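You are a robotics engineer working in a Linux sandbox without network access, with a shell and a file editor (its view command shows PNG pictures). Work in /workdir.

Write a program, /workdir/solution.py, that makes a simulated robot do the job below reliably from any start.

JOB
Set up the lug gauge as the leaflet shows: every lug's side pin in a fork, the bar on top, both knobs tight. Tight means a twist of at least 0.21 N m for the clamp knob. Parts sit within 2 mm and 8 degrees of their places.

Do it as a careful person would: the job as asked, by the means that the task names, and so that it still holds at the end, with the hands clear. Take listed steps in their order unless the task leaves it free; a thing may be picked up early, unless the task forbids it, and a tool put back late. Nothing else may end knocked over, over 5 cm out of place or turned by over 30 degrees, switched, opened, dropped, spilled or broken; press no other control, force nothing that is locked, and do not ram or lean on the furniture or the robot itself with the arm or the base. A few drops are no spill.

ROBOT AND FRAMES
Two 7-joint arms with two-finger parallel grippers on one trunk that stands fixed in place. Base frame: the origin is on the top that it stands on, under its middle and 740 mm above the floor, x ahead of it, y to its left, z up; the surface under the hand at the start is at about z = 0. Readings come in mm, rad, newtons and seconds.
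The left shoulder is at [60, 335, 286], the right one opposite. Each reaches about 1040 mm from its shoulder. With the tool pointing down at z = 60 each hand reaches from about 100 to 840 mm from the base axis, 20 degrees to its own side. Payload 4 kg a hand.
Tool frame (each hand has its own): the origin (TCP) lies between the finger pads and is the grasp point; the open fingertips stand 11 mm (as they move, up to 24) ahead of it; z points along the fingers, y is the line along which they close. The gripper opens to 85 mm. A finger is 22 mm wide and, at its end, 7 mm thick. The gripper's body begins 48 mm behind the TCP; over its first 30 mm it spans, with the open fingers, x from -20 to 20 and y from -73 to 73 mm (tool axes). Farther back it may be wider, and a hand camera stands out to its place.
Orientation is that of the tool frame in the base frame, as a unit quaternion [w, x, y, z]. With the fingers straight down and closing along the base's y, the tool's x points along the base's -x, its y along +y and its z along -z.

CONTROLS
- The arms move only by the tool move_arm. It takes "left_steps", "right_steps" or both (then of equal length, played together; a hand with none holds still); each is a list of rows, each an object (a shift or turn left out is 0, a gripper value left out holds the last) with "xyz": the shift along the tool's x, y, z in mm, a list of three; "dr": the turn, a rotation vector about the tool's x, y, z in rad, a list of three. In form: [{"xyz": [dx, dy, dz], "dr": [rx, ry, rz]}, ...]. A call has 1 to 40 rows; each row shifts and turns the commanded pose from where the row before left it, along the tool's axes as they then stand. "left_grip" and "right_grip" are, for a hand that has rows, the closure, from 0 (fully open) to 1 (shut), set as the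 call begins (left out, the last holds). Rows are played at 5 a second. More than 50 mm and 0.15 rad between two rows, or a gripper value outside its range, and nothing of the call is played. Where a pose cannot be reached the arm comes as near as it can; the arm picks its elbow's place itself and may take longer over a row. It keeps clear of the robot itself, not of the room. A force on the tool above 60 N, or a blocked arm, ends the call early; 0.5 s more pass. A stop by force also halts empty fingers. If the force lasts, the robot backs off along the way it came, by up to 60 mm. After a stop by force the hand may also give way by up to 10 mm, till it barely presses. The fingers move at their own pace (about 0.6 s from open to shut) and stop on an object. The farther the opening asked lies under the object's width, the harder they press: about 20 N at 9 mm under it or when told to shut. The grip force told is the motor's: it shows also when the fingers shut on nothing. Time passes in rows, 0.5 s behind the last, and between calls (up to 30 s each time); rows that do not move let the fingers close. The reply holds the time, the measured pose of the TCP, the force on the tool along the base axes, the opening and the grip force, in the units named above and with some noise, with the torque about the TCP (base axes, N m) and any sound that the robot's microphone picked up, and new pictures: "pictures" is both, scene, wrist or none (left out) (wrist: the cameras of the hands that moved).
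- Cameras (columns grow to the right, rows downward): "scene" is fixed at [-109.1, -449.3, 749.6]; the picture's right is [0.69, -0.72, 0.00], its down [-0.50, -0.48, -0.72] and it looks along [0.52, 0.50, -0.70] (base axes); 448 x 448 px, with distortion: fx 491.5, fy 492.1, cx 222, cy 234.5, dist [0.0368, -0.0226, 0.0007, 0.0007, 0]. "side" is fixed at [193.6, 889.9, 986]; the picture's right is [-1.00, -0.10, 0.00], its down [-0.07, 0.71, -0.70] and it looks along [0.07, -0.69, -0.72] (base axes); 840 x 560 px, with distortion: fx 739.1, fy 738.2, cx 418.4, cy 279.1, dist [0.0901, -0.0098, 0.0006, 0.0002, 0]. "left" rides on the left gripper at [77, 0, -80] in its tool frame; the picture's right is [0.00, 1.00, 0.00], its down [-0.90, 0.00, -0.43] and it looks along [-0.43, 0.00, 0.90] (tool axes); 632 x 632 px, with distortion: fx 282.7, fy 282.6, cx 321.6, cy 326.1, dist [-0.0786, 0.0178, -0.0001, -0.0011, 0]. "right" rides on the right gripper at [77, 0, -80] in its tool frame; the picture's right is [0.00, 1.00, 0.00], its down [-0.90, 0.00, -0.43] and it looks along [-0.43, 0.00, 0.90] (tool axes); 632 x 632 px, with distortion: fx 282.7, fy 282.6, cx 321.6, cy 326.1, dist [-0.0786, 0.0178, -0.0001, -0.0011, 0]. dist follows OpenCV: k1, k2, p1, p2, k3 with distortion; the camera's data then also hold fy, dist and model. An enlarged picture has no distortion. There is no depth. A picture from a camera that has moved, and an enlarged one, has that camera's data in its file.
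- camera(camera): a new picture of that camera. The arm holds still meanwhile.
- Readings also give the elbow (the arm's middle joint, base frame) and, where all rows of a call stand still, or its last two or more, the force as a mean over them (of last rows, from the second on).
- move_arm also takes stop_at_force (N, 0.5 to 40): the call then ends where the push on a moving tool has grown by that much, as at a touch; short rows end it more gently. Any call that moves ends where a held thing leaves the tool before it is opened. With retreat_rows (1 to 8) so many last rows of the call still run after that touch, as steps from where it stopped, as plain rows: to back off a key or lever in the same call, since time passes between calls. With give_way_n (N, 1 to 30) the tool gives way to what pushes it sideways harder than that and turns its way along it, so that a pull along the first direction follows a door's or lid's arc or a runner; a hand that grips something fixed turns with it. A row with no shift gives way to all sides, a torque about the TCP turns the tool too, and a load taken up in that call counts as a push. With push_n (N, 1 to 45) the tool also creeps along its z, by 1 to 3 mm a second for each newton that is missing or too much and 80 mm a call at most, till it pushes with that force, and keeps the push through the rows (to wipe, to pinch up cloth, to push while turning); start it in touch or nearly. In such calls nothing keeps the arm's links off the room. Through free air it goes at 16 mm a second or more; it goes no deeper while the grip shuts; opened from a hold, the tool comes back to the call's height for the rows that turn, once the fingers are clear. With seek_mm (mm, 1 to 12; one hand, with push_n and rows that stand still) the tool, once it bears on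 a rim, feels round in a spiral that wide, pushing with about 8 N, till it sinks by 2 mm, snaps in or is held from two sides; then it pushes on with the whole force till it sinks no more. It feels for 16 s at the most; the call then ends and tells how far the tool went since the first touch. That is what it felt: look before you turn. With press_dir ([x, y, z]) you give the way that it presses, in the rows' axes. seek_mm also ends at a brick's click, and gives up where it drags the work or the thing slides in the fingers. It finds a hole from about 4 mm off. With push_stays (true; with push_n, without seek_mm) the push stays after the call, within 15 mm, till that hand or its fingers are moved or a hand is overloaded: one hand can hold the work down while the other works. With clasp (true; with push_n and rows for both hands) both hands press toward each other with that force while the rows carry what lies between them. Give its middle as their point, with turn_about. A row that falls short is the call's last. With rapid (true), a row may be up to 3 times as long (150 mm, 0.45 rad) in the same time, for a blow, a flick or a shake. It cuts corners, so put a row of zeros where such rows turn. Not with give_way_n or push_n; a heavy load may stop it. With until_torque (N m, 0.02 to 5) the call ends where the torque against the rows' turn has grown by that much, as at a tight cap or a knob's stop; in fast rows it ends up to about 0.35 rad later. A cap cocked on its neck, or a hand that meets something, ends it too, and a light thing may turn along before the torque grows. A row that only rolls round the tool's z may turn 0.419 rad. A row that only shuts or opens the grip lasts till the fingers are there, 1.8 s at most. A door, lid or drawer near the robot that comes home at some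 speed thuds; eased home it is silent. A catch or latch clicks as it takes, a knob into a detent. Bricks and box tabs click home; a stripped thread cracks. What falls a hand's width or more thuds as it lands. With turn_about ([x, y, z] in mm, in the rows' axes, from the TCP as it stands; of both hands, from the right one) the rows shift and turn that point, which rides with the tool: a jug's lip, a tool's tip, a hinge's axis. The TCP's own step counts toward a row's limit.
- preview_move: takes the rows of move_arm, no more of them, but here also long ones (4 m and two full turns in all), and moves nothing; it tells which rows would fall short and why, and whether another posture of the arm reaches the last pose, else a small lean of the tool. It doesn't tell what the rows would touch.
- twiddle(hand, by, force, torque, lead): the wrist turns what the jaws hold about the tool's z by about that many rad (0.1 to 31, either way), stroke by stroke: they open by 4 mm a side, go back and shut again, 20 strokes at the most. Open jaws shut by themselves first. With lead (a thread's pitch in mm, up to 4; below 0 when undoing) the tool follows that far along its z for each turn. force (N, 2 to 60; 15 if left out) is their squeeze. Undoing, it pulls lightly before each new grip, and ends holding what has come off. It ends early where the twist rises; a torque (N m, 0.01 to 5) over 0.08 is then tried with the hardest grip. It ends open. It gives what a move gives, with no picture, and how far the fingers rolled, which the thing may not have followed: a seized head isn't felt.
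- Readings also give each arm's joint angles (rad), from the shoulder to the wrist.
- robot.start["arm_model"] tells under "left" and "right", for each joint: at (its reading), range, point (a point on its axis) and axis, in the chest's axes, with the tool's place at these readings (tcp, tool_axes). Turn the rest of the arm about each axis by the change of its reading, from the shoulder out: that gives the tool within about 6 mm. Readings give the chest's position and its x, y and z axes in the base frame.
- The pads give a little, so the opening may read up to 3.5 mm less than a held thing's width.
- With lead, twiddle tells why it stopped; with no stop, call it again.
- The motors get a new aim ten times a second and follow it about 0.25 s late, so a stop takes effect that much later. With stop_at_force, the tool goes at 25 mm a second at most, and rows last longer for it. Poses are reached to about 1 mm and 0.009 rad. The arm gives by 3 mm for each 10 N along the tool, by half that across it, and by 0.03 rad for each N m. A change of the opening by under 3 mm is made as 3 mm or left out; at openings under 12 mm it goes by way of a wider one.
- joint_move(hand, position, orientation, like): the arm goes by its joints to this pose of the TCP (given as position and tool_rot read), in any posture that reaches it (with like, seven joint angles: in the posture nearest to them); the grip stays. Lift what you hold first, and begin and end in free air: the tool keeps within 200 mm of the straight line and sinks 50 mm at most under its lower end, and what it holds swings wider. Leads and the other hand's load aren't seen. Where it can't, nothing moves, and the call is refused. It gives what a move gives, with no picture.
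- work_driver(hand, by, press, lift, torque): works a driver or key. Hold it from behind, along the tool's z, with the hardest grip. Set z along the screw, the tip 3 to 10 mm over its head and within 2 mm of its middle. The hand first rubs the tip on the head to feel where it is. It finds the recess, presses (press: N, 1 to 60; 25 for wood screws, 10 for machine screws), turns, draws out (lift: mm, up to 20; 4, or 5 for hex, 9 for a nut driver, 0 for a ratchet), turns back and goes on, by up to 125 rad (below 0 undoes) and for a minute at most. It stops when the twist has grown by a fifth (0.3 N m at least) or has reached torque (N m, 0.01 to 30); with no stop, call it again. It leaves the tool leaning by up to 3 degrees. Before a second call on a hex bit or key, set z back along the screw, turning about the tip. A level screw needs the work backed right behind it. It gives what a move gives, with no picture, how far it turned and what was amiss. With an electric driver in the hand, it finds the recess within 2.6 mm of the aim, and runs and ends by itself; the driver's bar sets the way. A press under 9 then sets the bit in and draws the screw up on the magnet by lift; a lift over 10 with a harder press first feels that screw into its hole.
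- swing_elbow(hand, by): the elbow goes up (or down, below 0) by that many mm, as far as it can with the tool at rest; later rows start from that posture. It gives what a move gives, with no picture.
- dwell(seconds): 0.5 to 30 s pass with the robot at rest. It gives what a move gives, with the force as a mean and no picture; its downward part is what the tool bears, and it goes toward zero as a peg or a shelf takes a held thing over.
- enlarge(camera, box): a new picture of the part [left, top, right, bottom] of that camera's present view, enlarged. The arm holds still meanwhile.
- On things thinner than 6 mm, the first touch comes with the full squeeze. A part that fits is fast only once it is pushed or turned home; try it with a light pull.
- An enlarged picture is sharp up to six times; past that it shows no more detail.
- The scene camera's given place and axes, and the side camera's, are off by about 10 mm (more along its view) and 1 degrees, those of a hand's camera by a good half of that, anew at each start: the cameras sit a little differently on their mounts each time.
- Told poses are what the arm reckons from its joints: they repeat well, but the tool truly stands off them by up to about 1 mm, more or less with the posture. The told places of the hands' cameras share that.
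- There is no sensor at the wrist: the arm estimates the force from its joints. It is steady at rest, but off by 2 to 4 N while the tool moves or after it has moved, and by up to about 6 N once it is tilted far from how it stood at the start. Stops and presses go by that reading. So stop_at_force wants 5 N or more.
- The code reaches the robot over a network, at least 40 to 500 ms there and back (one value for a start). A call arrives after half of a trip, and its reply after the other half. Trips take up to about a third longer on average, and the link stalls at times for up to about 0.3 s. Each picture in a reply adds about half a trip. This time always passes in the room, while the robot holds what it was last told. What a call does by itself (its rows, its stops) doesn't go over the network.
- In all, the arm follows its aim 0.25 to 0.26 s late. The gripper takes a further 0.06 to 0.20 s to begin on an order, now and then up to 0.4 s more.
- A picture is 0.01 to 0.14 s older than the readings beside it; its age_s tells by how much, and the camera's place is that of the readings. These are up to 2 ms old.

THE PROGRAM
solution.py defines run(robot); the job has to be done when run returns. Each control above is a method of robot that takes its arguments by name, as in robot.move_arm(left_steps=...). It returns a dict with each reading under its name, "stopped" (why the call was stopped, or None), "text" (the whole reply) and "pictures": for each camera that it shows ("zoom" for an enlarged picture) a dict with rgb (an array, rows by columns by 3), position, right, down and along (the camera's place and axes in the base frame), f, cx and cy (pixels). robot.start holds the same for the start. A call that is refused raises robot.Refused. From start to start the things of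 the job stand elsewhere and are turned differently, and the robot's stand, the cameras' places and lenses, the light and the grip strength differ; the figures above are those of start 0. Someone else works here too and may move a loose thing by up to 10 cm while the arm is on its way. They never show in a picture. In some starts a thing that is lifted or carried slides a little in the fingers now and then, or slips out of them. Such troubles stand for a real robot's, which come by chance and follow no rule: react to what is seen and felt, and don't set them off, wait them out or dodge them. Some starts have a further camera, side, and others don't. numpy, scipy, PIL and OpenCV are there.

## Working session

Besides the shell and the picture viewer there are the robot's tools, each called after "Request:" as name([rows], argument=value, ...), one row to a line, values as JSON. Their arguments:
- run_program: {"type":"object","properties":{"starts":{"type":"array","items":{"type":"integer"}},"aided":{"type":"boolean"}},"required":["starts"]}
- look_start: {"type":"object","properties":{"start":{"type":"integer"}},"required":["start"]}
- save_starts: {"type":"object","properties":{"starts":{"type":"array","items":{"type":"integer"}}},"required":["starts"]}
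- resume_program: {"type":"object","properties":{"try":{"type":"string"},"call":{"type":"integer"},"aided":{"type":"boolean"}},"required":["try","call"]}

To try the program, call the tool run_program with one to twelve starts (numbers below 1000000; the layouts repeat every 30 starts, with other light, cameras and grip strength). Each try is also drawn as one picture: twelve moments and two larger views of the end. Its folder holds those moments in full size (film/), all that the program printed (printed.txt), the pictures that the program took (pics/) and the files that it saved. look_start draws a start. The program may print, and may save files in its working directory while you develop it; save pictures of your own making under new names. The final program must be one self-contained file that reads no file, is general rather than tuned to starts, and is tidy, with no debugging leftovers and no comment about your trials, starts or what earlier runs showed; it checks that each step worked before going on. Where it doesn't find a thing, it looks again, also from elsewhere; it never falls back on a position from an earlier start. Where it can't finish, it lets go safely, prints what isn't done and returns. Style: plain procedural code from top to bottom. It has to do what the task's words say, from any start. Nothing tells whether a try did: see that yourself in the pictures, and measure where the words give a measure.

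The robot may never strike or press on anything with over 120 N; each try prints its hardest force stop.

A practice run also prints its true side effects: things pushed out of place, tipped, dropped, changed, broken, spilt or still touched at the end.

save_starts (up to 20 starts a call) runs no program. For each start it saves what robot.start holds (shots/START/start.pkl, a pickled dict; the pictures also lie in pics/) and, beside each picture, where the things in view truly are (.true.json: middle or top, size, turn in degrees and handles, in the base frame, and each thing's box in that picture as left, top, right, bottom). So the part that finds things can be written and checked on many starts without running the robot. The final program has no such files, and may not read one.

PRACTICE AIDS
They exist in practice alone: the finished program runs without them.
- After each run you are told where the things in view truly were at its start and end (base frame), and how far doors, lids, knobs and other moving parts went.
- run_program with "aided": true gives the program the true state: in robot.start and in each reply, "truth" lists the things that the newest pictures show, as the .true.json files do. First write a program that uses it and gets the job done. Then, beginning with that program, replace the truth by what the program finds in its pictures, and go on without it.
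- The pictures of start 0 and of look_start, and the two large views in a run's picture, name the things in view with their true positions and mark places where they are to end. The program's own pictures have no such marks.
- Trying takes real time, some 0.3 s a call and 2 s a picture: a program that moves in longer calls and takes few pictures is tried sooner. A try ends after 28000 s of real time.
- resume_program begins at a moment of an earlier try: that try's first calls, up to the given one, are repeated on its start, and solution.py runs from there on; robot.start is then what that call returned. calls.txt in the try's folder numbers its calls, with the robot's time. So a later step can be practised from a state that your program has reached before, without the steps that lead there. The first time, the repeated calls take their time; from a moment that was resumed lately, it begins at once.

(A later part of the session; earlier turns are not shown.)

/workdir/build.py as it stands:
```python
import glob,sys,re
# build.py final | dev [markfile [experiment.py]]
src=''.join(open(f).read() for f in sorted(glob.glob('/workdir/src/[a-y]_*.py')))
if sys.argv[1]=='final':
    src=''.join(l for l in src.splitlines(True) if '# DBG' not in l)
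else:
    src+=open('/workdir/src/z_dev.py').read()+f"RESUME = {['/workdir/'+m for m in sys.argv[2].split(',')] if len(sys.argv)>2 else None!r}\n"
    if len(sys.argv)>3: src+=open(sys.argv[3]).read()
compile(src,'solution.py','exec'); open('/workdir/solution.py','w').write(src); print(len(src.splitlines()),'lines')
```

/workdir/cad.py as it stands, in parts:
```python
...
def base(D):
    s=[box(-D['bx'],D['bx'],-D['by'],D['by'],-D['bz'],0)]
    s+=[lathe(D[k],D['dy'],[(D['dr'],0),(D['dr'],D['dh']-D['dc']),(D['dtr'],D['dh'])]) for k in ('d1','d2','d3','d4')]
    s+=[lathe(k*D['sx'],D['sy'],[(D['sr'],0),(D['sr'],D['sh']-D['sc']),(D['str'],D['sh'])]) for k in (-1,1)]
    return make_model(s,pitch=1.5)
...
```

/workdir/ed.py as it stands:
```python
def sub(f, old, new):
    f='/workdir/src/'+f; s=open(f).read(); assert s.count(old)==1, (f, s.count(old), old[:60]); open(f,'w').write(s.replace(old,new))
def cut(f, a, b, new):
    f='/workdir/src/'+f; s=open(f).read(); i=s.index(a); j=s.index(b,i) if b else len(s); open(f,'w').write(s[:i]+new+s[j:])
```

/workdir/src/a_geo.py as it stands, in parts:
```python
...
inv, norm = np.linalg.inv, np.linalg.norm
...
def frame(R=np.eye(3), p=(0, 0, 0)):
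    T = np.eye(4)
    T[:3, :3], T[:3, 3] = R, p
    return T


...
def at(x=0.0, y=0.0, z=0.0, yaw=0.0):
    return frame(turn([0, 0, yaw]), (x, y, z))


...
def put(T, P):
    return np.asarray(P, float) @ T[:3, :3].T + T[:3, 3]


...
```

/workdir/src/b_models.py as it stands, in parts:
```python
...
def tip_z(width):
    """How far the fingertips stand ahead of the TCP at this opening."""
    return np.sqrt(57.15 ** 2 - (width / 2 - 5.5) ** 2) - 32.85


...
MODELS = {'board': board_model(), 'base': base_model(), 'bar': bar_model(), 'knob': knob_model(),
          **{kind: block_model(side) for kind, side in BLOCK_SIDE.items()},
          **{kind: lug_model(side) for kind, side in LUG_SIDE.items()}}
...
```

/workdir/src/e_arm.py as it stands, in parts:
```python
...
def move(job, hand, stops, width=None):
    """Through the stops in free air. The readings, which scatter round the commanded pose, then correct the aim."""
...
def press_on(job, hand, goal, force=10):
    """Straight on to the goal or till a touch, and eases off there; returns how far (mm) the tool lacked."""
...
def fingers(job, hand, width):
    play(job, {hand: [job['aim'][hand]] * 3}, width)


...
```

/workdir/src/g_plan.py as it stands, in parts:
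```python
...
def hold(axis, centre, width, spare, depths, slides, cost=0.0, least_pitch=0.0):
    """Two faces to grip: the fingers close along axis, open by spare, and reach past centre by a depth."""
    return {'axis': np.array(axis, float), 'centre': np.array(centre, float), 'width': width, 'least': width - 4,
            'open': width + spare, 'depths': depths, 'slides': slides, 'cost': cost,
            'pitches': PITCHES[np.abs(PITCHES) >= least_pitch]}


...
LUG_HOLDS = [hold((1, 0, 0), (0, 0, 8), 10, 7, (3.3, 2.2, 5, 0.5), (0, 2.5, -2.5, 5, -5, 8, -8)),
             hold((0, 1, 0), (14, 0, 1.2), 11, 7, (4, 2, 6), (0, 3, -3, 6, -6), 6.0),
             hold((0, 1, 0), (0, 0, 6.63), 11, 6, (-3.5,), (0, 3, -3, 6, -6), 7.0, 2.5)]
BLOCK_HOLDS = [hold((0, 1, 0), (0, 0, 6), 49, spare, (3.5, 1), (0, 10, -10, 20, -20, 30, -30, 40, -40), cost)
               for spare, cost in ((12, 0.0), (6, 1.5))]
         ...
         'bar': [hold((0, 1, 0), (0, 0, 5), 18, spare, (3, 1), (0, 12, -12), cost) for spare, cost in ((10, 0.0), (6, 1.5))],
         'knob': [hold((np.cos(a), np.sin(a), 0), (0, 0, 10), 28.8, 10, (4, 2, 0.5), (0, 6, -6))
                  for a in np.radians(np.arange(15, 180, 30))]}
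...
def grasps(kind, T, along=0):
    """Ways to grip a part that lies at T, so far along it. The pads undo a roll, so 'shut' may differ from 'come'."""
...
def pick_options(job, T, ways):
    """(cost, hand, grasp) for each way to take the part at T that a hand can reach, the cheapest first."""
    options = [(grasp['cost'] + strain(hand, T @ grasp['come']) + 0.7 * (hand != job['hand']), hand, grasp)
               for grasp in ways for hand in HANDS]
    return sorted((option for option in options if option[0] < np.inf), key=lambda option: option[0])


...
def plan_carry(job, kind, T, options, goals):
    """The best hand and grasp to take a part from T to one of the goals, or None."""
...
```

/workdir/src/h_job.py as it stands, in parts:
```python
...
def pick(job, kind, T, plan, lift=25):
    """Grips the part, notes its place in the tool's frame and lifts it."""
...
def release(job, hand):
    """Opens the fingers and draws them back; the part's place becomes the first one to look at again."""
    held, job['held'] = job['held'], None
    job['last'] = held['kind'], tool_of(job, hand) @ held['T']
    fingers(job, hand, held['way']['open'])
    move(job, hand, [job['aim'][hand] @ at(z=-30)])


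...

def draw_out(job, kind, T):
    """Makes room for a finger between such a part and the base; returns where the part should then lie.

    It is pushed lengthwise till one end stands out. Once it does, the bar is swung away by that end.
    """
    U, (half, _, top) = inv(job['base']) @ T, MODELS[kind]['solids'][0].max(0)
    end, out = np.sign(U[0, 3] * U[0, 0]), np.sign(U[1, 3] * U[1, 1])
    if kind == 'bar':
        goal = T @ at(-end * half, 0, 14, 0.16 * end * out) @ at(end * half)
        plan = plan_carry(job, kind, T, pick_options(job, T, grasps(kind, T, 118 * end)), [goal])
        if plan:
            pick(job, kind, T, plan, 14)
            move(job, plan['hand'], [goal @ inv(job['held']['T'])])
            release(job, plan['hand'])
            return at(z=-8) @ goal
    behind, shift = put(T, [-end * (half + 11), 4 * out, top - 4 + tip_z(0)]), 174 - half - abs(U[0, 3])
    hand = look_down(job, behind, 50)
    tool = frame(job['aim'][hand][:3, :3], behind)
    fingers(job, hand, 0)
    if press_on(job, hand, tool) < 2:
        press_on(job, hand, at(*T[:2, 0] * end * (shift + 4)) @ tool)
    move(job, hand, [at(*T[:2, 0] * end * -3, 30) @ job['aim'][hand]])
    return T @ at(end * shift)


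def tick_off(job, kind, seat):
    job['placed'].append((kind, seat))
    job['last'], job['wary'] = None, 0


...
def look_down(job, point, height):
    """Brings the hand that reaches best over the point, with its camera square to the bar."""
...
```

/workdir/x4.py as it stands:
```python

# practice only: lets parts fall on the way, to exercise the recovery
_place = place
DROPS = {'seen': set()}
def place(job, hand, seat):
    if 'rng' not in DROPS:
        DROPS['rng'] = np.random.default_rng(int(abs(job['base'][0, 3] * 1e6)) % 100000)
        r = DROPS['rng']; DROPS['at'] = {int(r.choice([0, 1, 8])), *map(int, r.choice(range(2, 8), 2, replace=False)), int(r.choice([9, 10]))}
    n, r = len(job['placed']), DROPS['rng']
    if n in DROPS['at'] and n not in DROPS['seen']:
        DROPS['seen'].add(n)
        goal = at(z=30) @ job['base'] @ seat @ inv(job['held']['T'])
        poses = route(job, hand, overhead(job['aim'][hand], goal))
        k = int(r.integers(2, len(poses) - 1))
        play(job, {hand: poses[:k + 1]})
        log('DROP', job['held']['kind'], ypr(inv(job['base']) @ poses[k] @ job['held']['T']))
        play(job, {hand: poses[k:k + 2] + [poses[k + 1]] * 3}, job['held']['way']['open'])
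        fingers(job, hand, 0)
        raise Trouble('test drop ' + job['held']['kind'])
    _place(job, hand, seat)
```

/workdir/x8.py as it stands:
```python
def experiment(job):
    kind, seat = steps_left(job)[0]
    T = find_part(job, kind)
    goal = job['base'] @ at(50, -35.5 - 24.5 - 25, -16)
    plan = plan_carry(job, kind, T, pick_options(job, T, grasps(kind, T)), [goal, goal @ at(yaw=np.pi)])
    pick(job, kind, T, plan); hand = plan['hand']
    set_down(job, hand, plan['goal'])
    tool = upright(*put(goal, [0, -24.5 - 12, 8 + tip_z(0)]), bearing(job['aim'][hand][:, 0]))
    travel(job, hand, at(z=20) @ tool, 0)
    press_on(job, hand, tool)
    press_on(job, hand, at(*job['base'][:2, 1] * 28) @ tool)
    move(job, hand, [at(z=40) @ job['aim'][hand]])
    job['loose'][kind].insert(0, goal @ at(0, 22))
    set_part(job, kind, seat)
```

```bash
cd /workdir && python - <<'EOF'
from ed import *
cut('g_plan.py',"BLOCK_HOLDS = ","         'knob': [hold","""SPARES = (0.0, 1.5)
BLOCK_HOLDS = [hold((0, 1, 0), (x, 0, 6), 49, spare, (3.5, 1), (0,), cost + 0.1 * abs(x))
               for x in range(-40, 41, 10) for spare, cost in ((12, 0.0), (6, 1.5))]
HOLDS = {'gold': LUG_HOLDS, 'black': LUG_HOLDS, 'red': BLOCK_HOLDS, 'white': BLOCK_HOLDS,
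         'bar': [hold((0, 1, 0), (x, 0, 5), 18, spare, (3, 1), (0,), cost + 0.1 * abs(x))
                 for x in (-12, 0, 12) for spare, cost in ((10, 0.0), (6, 1.5))],
""".replace("SPARES = (0.0, 1.5)\n",""))
EOF
sed -n 1,28p src/g_plan.py; grep -B4 "not between" runs/0[23]*/log.txt | grep -E "plan|grip" | cut -c1-150 | head; python pl.py | grep -E "red|white|bar" | cut -c1-200;  python build.py dev runs/046_start141/mark21.pkl x8.py
```

```text
# ---------------------------------------------------------------- choosing a grasp

def hold(axis, centre, width, spare, depths, slides, cost=0.0, least_pitch=0.0):
    """Two faces to grip: the fingers close along axis, open by spare, and reach past centre by a depth."""
    return {'axis': np.array(axis, float), 'centre': np.array(centre, float), 'width': width, 'least': width - 4,
            'open': width + spare, 'depths': depths, 'slides': slides, 'cost': cost,
            'pitches': PITCHES[np.abs(PITCHES) >= least_pitch]}


PITCHES = np.radians([0, 7, -7] + [k * a for a in range(15, 181, 15) for k in (1, -1)])
ROLLS = np.radians([0, 6, -6, 12, -12])
LUG_HOLDS = [hold((1, 0, 0), (0, 0, 8), 10, 7, (3.3, 2.2, 5, 0.5), (0, 2.5, -2.5, 5, -5, 8, -8)),
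             hold((0, 1, 0), (14, 0, 1.2), 11, 7, (4, 2, 6), (0, 3, -3, 6, -6), 6.0),
             hold((0, 1, 0), (0, 0, 6.63), 11, 6, (-3.5,), (0, 3, -3, 6, -6), 7.0, 2.5)]
BLOCK_HOLDS = [hold((0, 1, 0), (x, 0, 6), 49, spare, (3.5, 1), (0,), cost + 0.1 * abs(x))
               for x in range(-40, 41, 10) for spare, cost in ((12, 0.0), (6, 1.5))]
HOLDS = {'gold': LUG_HOLDS, 'black': LUG_HOLDS, 'red': BLOCK_HOLDS, 'white': BLOCK_HOLDS,
         'bar': [hold((0, 1, 0), (x, 0, 5), 18, spare, (3, 1), (0,), cost + 0.1 * abs(x))
                 for x in (-12, 0, 12) for spare, cost in ((10, 0.0), (6, 1.5))],
         'knob': [hold((np.cos(a), np.sin(a), 0), (0, 0, 10), 28.8, 10, (4, 2, 0.5), (0, 6, -6))
                  for a in np.radians(np.arange(15, 180, 30))]}
# Ways to set down a part that lies on its head, so that it stays turned halfway: (rotation, height of letting go).
HALFWAY = {'knob': [(turn([a, 0, 0]) @ turn([0, 0, b]), 0) for a, b in np.radians(grid((90, 99), range(15, 360, 30)))],
           **{lug: [(turn([0, -np.pi / 2, 0]), 0), (turn([side * np.pi / 2, 0, 0]), 0), (turn([0, -2.02, 0]), 6)]
              for lug, side in LUG_SIDE.items()}}
# The table, and the room that the leaflet may take behind the board, in the board's frame.
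runs/024_start46/log.txt-plan left 2.4 pitch 0 tcp [ 0.  0. 29.] open 17 twist -0.85 -0.62 span 422.0
runs/024_start46/log.txt-grip 0.0 27.9 [-0.9, 1.0, 0.0]
runs/032_start63/log.txt-plan right 3.4 pitch 0 tcp [ 0.  -2.5 30.1] open 17 twist -2.13 0.89 span 291.0
runs/032_start63/log.txt-grip 0.0 33.0 [-1.6, -1.2, 0.6]
runs/033_start82/log.txt-plan left 8.1 pitch 0 tcp [ 2.49 -5.   31.67] open 17 twist 1.04 -0.64 span 594.0
runs/033_start82/log.txt-grip 3.6 25.3 [0.8, -2.1, 4.7]
runs/035_start92/log.txt-plan left 3.0 pitch 0 tcp [ 0.  -2.5 30.1] open 17 twist -1.86 -0.92 span 488.0
runs/035_start92/log.txt-grip 0.0 18.0 [-0.3, -1.2, -0.4]
runs/037_start89/log.txt-plan left 4.8 pitch 7 tcp [ 0.   -2.27 30.54] open 17 twist 1.09 -0.97 span 605.0
runs/037_start89/log.txt-grip 0.0 25.2 [-0.2, -2.0, -1.2]
9 red [253.4 279.9  10.3  86.1   0.5] plan left 6.9 z [ 0.26  0.   -0.97] y [0. 1. 0.] tcp [-24.54   0.    22.95] open 61 twist -0.92 1.56 span 250.0 1s
13 red [173.7 259.4  10.2  57.    0.3] plan right 6.4 z [ 0.  0. -1.] y [ 0. -1.  0.] tcp [ 0.    0.   23.55] open 61 twist -0.39 -2.64 span 609.0 1s
14 red [177.7 292.   10.9 175.9   0.2] plan right 6.6 z [ 0.   -0.1  -0.99] y [ 0.    0.99 -0.1 ] tcp [ 0.    1.83 23.45] open 61 twist -1.45 0.45 span 606.0 1s
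16 red [162.4 222.2   7.7 -96.   16.6] plan right 8.3 z [ 0.   -0.1  -0.99] y [ 0.    0.99 -0.1 ] tcp [10.    1.83 23.45] open 61 twist -0.04 0.59 span 550.0 1s
22 red [ 95.2 179.9   6.1  80.1  10. ] plan left 6.9 z [ 0.26  0.   -0.97] y [0. 1. 0.] tcp [-15.19   0.    25.37] open 61 twist -0.0 2.18 span 255.0 1s
1735 lines
```

Request:
resume_program(try="046_start141", call=21)

```text
start 141: the program ran to its end; ended at 173 s after 47 calls; force stops 0; side effects: none; picture: runs/052_start141/film.png
truly, at the start (base frame, mm): gauge base middle [335.0, 30.0, 42.0], turned -90.0 degrees; plated lug middle [246.0, 186.0, 18.0], turned -119.0 degrees; plated lug middle [322.0, 235.0, 22.0], turned -160.0 degrees; plated lug middle [434.0, 237.0, 18.0], turned -166.0 degrees; nest block middle [167.0, 149.0, 19.0], turned -99.0 degrees; plated lug middle [425.0, -155.0, 20.0], turned 83.0 degrees; plated lug middle [257.0, 70.0, 18.0], turned -82.0 degrees; plated lug middle [259.0, -113.0, 18.0], turned 90.0 degrees; nest block middle [171.0, -150.0, 20.0], turned 109.0 degrees; gauge bar middle [422.0, 30.0, 23.0], turned -90.0 degrees; clamp knob middle [250.0, 309.0, 18.0], turned 66.0 degrees; clamp knob middle [350.0, -294.0, 18.0], turned 92.0 degrees; gauge leaflet middle [570.0, 30.0, 133.0], turned -90.0 degrees; gauge kit board middle [310.0, 30.0, 9.0], turned -90.0 degrees; white tray middle [555.0, 580.0, 15.0], turned -90.0 degrees
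truly, at the end (base frame, mm): gauge base middle [335.0, 30.0, 42.0], turned -90.0 degrees; plated lug middle [246.0, 186.0, 18.0], turned -119.0 degrees; plated lug middle [322.0, 235.0, 22.0], turned -160.0 degrees; plated lug middle [434.0, 237.0, 18.0], turned -166.0 degrees; nest block middle [274.0, -67.0, 20.0], turned -90.0 degrees; plated lug middle [425.0, -155.0, 20.0], turned 83.0 degrees; plated lug middle [257.0, 70.0, 18.0], turned -82.0 degrees; plated lug middle [259.0, -132.0, 18.0], turned 90.0 degrees; nest block middle [171.0, -150.0, 20.0], turned 109.0 degrees; gauge bar middle [422.0, 30.0, 23.0], turned -90.0 degrees; clamp knob middle [250.0, 309.0, 18.0], turned 66.0 degrees; clamp knob middle [350.0, -294.0, 18.0], turned 92.0 degrees; gauge kit board middle [310.0, 30.0, 9.0], turned -90.0 degrees; white tray middle [555.0, 580.0, 15.0], turned -90.0 degrees; gauge leaflet middle [570.0, 30.0, 133.0], turned -90.0 degrees
.py", line 1735, in experiment
    set_part(job, kind, seat)
    ~~~~~~~~^^^^^^^^^^^^^^^^^
  File "solution.py", line 1486, in set_part
    T = find_part(job, kind)
  File "solution.py", line 1190, in find_part
    raise Trouble(f'no {kind} part was found')
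<run_path>.Trouble: no red part was found
```

```bash
cd /workdir && grep -v -E "settle|shares|survey" runs/052_*/log.txt | cut -c1-190
```

```text
/workdir/runs/046_start141/mark21.pkl 42.2
close red left [170.4 149.8   9.  -98.8  17.3] 0.47
posture right [1.963, -0.293, 2.639, 1.707, 0.15, 1.182, 0.637] [-0.705, 0.274, 0.042, 1.689, -0.012, 1.183, 0.75] None
plan right 3.5 z [ 0.  0. -1.] y [0. 1. 0.] tcp [-10.     0.    23.55] open 61 twist -0.13 0.53 span 495.0
pregrasp [-1.71  0.14  0.83] [ 0.22 -0.01  0.04] 0.72
  press [-0.85  0.18  0.05] [-1. -5.  3.] [-1.1, -1.4, 1.3]
grip 49.2 44.4 [-1.3, -0.4, -0.1]
  press [-0.63 -0.62 -2.16] [-1.  3. -1.] [-1.2, -0.6, 0.8]
  press [-0.   -0.13 -0.03] [ 3.  0. -1.] [0.0, 0.2, -0.2]
  press [0.04 0.37 0.27] [ 6.  0. -1.] [-3.7, -0.5, -0.6]
close red right [274.2 -19.8  10.3 -89.9   0.6] 0.56
  press [ 0.78  0.39 -0.07] [ 0.  0. -4.] [0.0, 0.1, 0.4]
STOP stopped in row 3 (right hand): the force on the tool changed by as much as was asked; the commanded pose now lies on the row's line, as far along as the tool got 127.8
  press [  0.89 -15.12  -3.07] [10.  4. -4.] [0.8, 2.3, 1.9]
close red right [273.8 -80.9   9.9 -90.1   0.4] 0.29
close red right [170.2 140.8  10.2 129.2  16.4] 0.04
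Traceback (most recent call last):
  File "solution.py", line 1713, in run
    (globals().get('experiment') or resume_persist)(job, **more)
    ~~~~~~~~~~~~~~~~~~~~~~~~~~~~~~~~~~~~~~~~~~~~~~~^^^^^^^^^^^^^
  File "solution.py", line 1735, in experiment
    set_part(job, kind, seat)
    ~~~~~~~~^^^^^^^^^^^^^^^^^
  File "solution.py", line 1486, in set_part
    T = find_part(job, kind)
  File "solution.py", line 1190, in find_part
    raise Trouble(f'no {kind} part was found')
<run_path>.Trouble: no red part was found

END 68 calls 214 s real 98 s cpu
```

```bash
cd /workdir && python - <<'EOF'
from ed import *
cut('g_plan.py',"BLOCK_HOLDS = ","         'knob': [hold","""BLOCK_HOLDS = [hold((0, 1, 0), (x, 0, 6), 49, spare, (3.5, 1), (0, 9, -9), cost + 0.1 * abs(x))
               for x in range(-32, 33, 16) for spare, cost in ((12, 0.0), (6, 1.5))]
HOLDS = {'gold': LUG_HOLDS, 'black': LUG_HOLDS, 'red': BLOCK_HOLDS, 'white': BLOCK_HOLDS,
         'bar': [hold((0, 1, 0), (0, 0, 5), 18, spare, (3, 1), (0, 12, -12), cost) for spare, cost in ((10, 0.0), (6, 1.5))],
""")
cut('h_job.py',"def draw_out","def tick_off",'''def draw_out(job, kind, T):
    """Makes room for a finger between such a part and the base; returns where the part should then lie.

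    It is pushed lengthwise till one end stands out: the nearer one, or the other if the fingers met something.
    The bar is then swung away by that end.
    """
    U, (half, _, top) = inv(job['base']) @ T, MODELS[kind]['solids'][0].max(0)
    end, out = np.sign(U[0, 3] * U[0, 0]), np.sign(U[1, 3] * U[1, 1])
    if kind == 'bar':
        goal = T @ at(-end * half, 0, 14, 0.16 * end * out) @ at(end * half)
        plan = plan_carry(job, kind, T, pick_options(job, T, grasps(kind, T, 118 * end)), [goal])
        if plan:
            pick(job, kind, T, plan, 14)
            move(job, plan['hand'], [goal @ inv(job['held']['T'])])
            release(job, plan['hand'])
            return at(z=-8) @ goal
    end *= (-1) ** job['wary']
    behind, way = put(T, [-end * (half + 11), 4 * out, top - 4 + tip_z(0)]), end * T[:2, 0]
    shift = 174 - half - end * U[0, 0] * U[0, 3]
    hand = look_down(job, behind, 50)
    tool = frame(job['aim'][hand][:3, :3], behind)
    fingers(job, hand, 0)
    lack = press_on(job, hand, at(*way * (shift + 4)) @ tool) if press_on(job, hand, tool) < 2 else shift
    job['wary'] += int(lack > 4)
    move(job, hand, [at(*way * -3, 30) @ job['aim'][hand]])
    return at(*way * (shift - lack)) @ T


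''')
EOF
python pl.py | grep -E "red|white|bar" | cut -c1-200;  python build.py dev runs/046_start141/mark21.pkl x8.py
```

```text
1737 lines
```

Request:
resume_program(try="046_start141", call=21)

```text
start 141: the program ran to its end; ended at 330 s after 114 calls; force stops 0; side effects: none; picture: runs/053_start141/film.png
truly, at the start (base frame, mm): gauge base middle [335.0, 30.0, 42.0], turned -90.0 degrees; plated lug middle [246.0, 186.0, 18.0], turned -119.0 degrees; plated lug middle [322.0, 235.0, 22.0], turned -160.0 degrees; plated lug middle [434.0, 237.0, 18.0], turned -166.0 degrees; nest block middle [167.0, 149.0, 19.0], turned -99.0 degrees; plated lug middle [425.0, -155.0, 20.0], turned 83.0 degrees; plated lug middle [257.0, 70.0, 18.0], turned -82.0 degrees; plated lug middle [259.0, -113.0, 18.0], turned 90.0 degrees; nest block middle [171.0, -150.0, 20.0], turned 109.0 degrees; gauge bar middle [422.0, 30.0, 23.0], turned -90.0 degrees; clamp knob middle [250.0, 309.0, 18.0], turned 66.0 degrees; clamp knob middle [350.0, -294.0, 18.0], turned 92.0 degrees; gauge leaflet middle [570.0, 30.0, 133.0], turned -90.0 degrees; gauge kit board middle [310.0, 30.0, 9.0], turned -90.0 degrees; white tray middle [555.0, 580.0, 15.0], turned -90.0 degrees
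truly, at the end (base frame, mm): gauge base middle [335.0, 30.0, 42.0], turned -90.0 degrees; plated lug middle [241.0, 195.0, 18.0], turned -132.0 degrees; plated lug middle [322.0, 235.0, 22.0], turned -160.0 degrees; plated lug middle [434.0, 237.0, 18.0], turned -166.0 degrees; nest block middle [273.0, 132.0, 20.0], turned -91.0 degrees; plated lug middle [425.0, -155.0, 20.0], turned 83.0 degrees; plated lug middle [268.0, 190.0, 18.0], turned -151.0 degrees; plated lug middle [259.0, -132.0, 18.0], turned 90.0 degrees; nest block middle [171.0, -150.0, 20.0], turned 109.0 degrees; gauge bar middle [422.0, 30.0, 23.0], turned -90.0 degrees; clamp knob middle [250.0, 309.0, 18.0], turned 66.0 degrees; clamp knob middle [350.0, -294.0, 18.0], turned 92.0 degrees; gauge kit board middle [310.0, 30.0, 9.0], turned -90.0 degrees; yellow cloth middle [319.0, -502.0, 18.0], its own corners [[252.0, -436.0, 1.0], [216.0, -521.0, 21.0], [419.0, -531.0, 3.0], [354.0, -400.0, 1.0]], 34% lying open; gauge leaflet middle [570.0, 30.0, 133.0], turned -90.0 degrees
~~~~~~~~~~~~~~~~~~~~~~~~~~~~~~~~~~~^^^^^^^^^^^^^
  File "solution.py", line 1737, in experiment
    set_part(job, kind, seat)
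    ~~~~~~~~^^^^^^^^^^^^^^^^^
  File "solution.py", line 1516, in set_part
    raise Trouble(f'no grasp fits the {kind} part')
<run_path>.Trouble: no grasp fits the red part
```

```bash
cd /workdir && grep -v -E "settle|shares|survey" runs/053_*/log.txt | cut -c1-190
```

```text
/workdir/runs/046_start141/mark21.pkl 42.2
close red left [170.4 149.8   9.  -98.8  17.3] 0.49
plan left 2.9 z [-0.26  0.   -0.97] y [ 0. -1.  0.] tcp [-4.15  0.   25.28] open 61 twist -0.13 -0.42 span 263.0
pregrasp [-0.17 -0.16  1.04] [-0.25 -0.22 -0.04] 0.71
  press [-0.25 -0.32  0.17] [-2. -1.  3.] [1.9, 1.6, 2.0]
grip 49.2 44.8 [1.3, 1.3, 2.2]
STOP stopped in row 2 (left hand): the force on the tool changed by as much as was asked; the commanded pose now lies on the row's line, as far along as the tool got 68.7
  press [-0.91 -0.88 -3.04] [-1. -2.  2.] [3.0, 0.2, -0.3]
  press [ 0.5  -0.07  0.27] [ 1. -1.  3.] [1.0, 1.0, 1.0]
  press [0.36 0.33 0.57] [ 1. -1.  3.] [-0.4, 2.8, -0.3]
close red left [273.7 -19.6  10.1 -90.1   0.1] 0.68
  press [-0.03 -0.31 -0.08] [ 5. -2. -0.] [2.2, 0.1, -0.4]
STOP stopped in row 3 (left hand): the force on the tool changed by as much as was asked; the commanded pose now lies on the row's line, as far along as the tool got 106.6
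  press [  0.18 -23.8    0.85] [ 9. -4. -4.] [1.7, 4.7, -0.3]
close red left [274.2 -66.1  10.6 -89.8   0.4] 0.69
close black left [ 266.1 -140.7   10.9   90.3    0.3] 0.64
  press [ 0.67  0.16 -1.42] [-3. -2.  2.] [2.0, 1.6, 6.6]
STOP stopped in row 7 (left hand): the force on the tool changed by as much as was asked; the commanded pose now lies on the row's line, as far along as the tool got 149.9
  press [ 0.48 17.46 -0.21] [-11.   2.   4.] [1.3, -1.9, 0.1]
close red left [275.3 132.5  10.5 -90.3   0.2] 0.67
  press [ 0.5  -0.77  0.21] [4. 0. 0.] [1.2, 1.4, 1.2]
STOP stopped in row 1 (left hand): the force on the tool changed by as much as was asked; the commanded pose now lies on the row's line, as far along as the tool got 175.9
  press [ 0.92 17.94 -0.42] [-4.  6.  6.] [2.0, -3.6, -0.2]
close red left [274.9 132.8  10.  -90.6   0.2] 0.62
STOP stopped in row 2 (left hand): the force on the tool changed by as much as was asked; the commanded pose now lies on the row's line, as far along as the tool got 199.9
  press [-0.27 -0.59 -8.45] [ 0. -5. -2.] [2.4, 1.3, 2.6]
close red left [275.1 132.7  10.6 -90.6   0.2] 0.68
  press [ 0.31 -0.35 -0.1 ] [ 2.  0. -0.] [2.5, 2.8, 1.2]
STOP stopped in row 1 (left hand): the force on the tool changed by as much as was asked; the commanded pose now lies on the row's line, as far along as the tool got 226.2
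  press [ 0.41 18.16 -0.61] [-2. -0. -0.] [2.2, -1.2, -0.4]
close red left [275.1 132.7  10.2 -90.5   0.1] 0.7
STOP stopped in row 2 (left hand): the force on the tool changed by as much as was asked; the commanded pose now lies on the row's line, as far along as the tool got 250.5
  press [ 0.08 -0.58 -7.75] [ 2.  0. -5.] [0.9, 1.3, 3.0]
close red left [275.  132.8  10.1 -90.6   0.2] 0.59
  press [0.11 0.12 0.01] [-0.  2.  2.] [1.5, 0.4, 0.9]
STOP stopped in row 1 (left hand): the force on the tool changed by as much as was asked; the commanded pose now lies on the row's line, as far along as the tool got 276.7
  press [ 0.65 18.06 -0.09] [-8.  4.  4.] [0.8, -1.7, -1.6]
close red left [274.6 132.7  10.3 -91.    0.1] 0.68
STOP stopped in row 3 (left hand): the force on the tool changed by as much as was asked; the commanded pose now lies on the row's line, as far along as the tool got 301.9
  press [ 0.08 -0.2  -7.79] [ 6.  0. -0.] [2.2, 1.8, 3.8]
close red left [274.6 132.7  10.2 -91.    0.1] 0.68
  press [ 0.01 -0.69  0.27] [ 0. -2. -0.] [3.0, 1.9, 1.5]
STOP stopped in row 1 (left hand): the force on the tool changed by as much as was asked; the commanded pose now lies on the row's line, as far along as the tool got 328.8
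  press [-0.44 17.9  -0.13] [-8.  2.  6.] [1.6, 0.3, -0.2]
Traceback (most recent call last):
  File "solution.py", line 1715, in run
    (globals().get('experiment') or resume_persist)(job, **more)
    ~~~~~~~~~~~~~~~~~~~~~~~~~~~~~~~~~~~~~~~~~~~~~~~^^^^^^^^^^^^^
  File "solution.py", line 1737, in experiment
    set_part(job, kind, seat)
    ~~~~~~~~^^^^^^^^^^^^^^^^^
  File "solution.py", line 1516, in set_part
    raise Trouble(f'no grasp fits the {kind} part')
<run_path>.Trouble: no grasp fits the red part

END 135 calls 359 s real 81 s cpu
```

```bash
cd /workdir && python - <<'EOF'
from ed import *
sub('h_job.py','''    It is pushed lengthwise till one end stands out: the nearer one, or the other if the fingers met something.
    The bar is then swung away by that end.
''','''    The fingers push on one end, and on the other if they met something. A block is pushed aslant, away from the base.
    The bar has its rests beside it: it is pushed lengthwise till an end stands out, and then swung away by that end.
''')
cut('h_job.py',"    behind, way = put(T","def tick_off",'''    behind = put(T, [-end * (half + 11), 4 * out, top - 4 + tip_z(0)])
    slant, shift = (0, 174 - half - end * U[0, 0] * U[0, 3]) if kind == 'bar' else (0.6, 42)
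    way = T[:2, :2] @ [end * np.cos(slant), out * np.sin(slant)]
    hand = look_down(job, behind, 50)
    tool = frame(job['aim'][hand][:3, :3], behind)
    fingers(job, hand, 0)
    lack = press_on(job, hand, at(*way * (shift + 4)) @ tool) if press_on(job, hand, tool) < 2 else shift
    job['wary'] += int(lack > 4)
    move(job, hand, [at(*way * -3, 30) @ job['aim'][hand]])
    return T @ at(end * (shift - lack) * np.cos(slant))


''')
EOF
python build.py dev runs/046_start141/mark21.pkl x8.py
```

```text
1738 lines
```

Request:
resume_program(try="046_start141", call=21)

```text
start 141: the program ran to its end; ended at 145 s after 53 calls; force stops 0; side effects: none; picture: runs/054_start141/film.png
truly, at the start (base frame, mm): gauge base middle [335.0, 30.0, 42.0], turned -90.0 degrees; plated lug middle [246.0, 186.0, 18.0], turned -119.0 degrees; plated lug middle [322.0, 235.0, 22.0], turned -160.0 degrees; plated lug middle [434.0, 237.0, 18.0], turned -166.0 degrees; nest block middle [167.0, 149.0, 19.0], turned -99.0 degrees; plated lug middle [425.0, -155.0, 20.0], turned 83.0 degrees; plated lug middle [257.0, 70.0, 18.0], turned -82.0 degrees; plated lug middle [259.0, -113.0, 18.0], turned 90.0 degrees; nest block middle [171.0, -150.0, 20.0], turned 109.0 degrees; gauge bar middle [422.0, 30.0, 23.0], turned -90.0 degrees; clamp knob middle [250.0, 309.0, 18.0], turned 66.0 degrees; clamp knob middle [350.0, -294.0, 18.0], turned 92.0 degrees; gauge leaflet middle [570.0, 30.0, 133.0], turned -90.0 degrees; gauge kit board middle [310.0, 30.0, 9.0], turned -90.0 degrees; white tray middle [555.0, 580.0, 15.0], turned -90.0 degrees
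truly, at the end (base frame, mm): gauge base middle [335.0, 30.0, 42.0], turned -90.0 degrees; plated lug middle [246.0, 186.0, 18.0], turned -119.0 degrees; plated lug middle [322.0, 235.0, 22.0], turned -160.0 degrees; plated lug middle [434.0, 237.0, 18.0], turned -166.0 degrees; nest block middle [333.0, 85.0, 36.0], turned -90.0 degrees; plated lug middle [425.0, -155.0, 20.0], turned 83.0 degrees; plated lug middle [257.0, 70.0, 18.0], turned -82.0 degrees; plated lug middle [260.0, -118.0, 18.0], turned 89.0 degrees; nest block middle [171.0, -150.0, 20.0], turned 109.0 degrees; gauge bar middle [422.0, 30.0, 23.0], turned -90.0 degrees; clamp knob middle [250.0, 309.0, 18.0], turned 66.0 degrees; clamp knob middle [350.0, -294.0, 18.0], turned 92.0 degrees; gauge kit board middle [310.0, 30.0, 9.0], turned -90.0 degrees; gauge leaflet middle [570.0, 30.0, 133.0], turned -90.0 degrees; yellow cloth middle [319.0, -502.0, 18.0], its own corners [[252.0, -436.0, 1.0], [216.0, -521.0, 21.0], [419.0, -531.0, 3.0], [354.0, -400.0, 1.0]], 34% lying open
```

```bash
cd /workdir && grep -v -E "settle|shares|survey" runs/054_*/log.txt | cut -c1-190
```

```text
/workdir/runs/046_start141/mark21.pkl 42.2
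close red left [170.4 149.8   9.  -98.8  17.3] 0.47
plan left 2.9 z [-0.26  0.   -0.97] y [ 0. -1.  0.] tcp [-4.15  0.   25.28] open 61 twist -0.13 -0.42 span 263.0
pregrasp [-0.14 -0.18  1.09] [-0.26 -0.21 -0.02] 0.71
  press [ 0.01 -0.29 -0.04] [-3.  0.  0.] [1.1, 1.9, 1.7]
grip 48.8 44.7 [1.2, 2.1, 1.9]
STOP stopped in row 2 (left hand): the force on the tool changed by as much as was asked; the commanded pose now lies on the row's line, as far along as the tool got 68.6
  press [-0.83 -0.17 -3.13] [-0.  4. -4.] [2.5, -0.1, 0.5]
  press [-0.3   0.13  0.37] [-1.  1.  0.] [1.3, 1.4, 1.8]
  press [-0.14  0.23  0.57] [-1.  1.  0.] [-1.8, 2.3, -0.1]
close red left [273.8 -19.6  10.2 -89.8   0. ] 0.69
  press [-0.04  0.32  0.27] [ 4.  0. -3.] [1.0, 2.2, 1.6]
  press [-0.32  0.15  0.27] [ 4.  2. -1.] [2.2, 2.3, -0.4]
close red left [269.7 -50.9  10.2 -82.5   0.2] 0.63
plan left 13.0 z [ 0.    0.1  -0.99] y [ 0.   -0.99 -0.1 ] tcp [-41.    -2.1   25.94] open 55 twist -0.32 -0.92 span 393.0
pregrasp [ 0.11 -0.04  0.37] [-0.17  0.14 -0.02] 0.73
  press [-0.08 -0.16 -0.13] [-5. -0.  0.] [1.4, 1.8, 4.2]
grip 49.5 44.3 [4.0, 1.9, 5.3]
hover 24 held [0.27 0.14 1.27] [-5.32  0.14  0.57] 0.64 base [0.04 0.78 0.33] 0.1 0.69 49.5
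hover 12 held [ 0.02 -0.01 -0.  ] [-0.61  0.   -0.02] 0.68 base [-0.32 -0.45  0.03] 0.05 0.68 49.5
  press [ 0.15 -0.17 -0.09] [ 3.  1. -0.] [3.8, 0.3, -0.5]
lack 0.1
seated [-0.44 -0.05 -0.19] [-0.01 -0.24 -0.02] 0.69
END 74 calls 127 s real 18 s cpu
```

```bash
cd /workdir && cp -r src src_bak10 && python build.py dev && cat x4.py >> solution.py
```

```text
1724 lines
```

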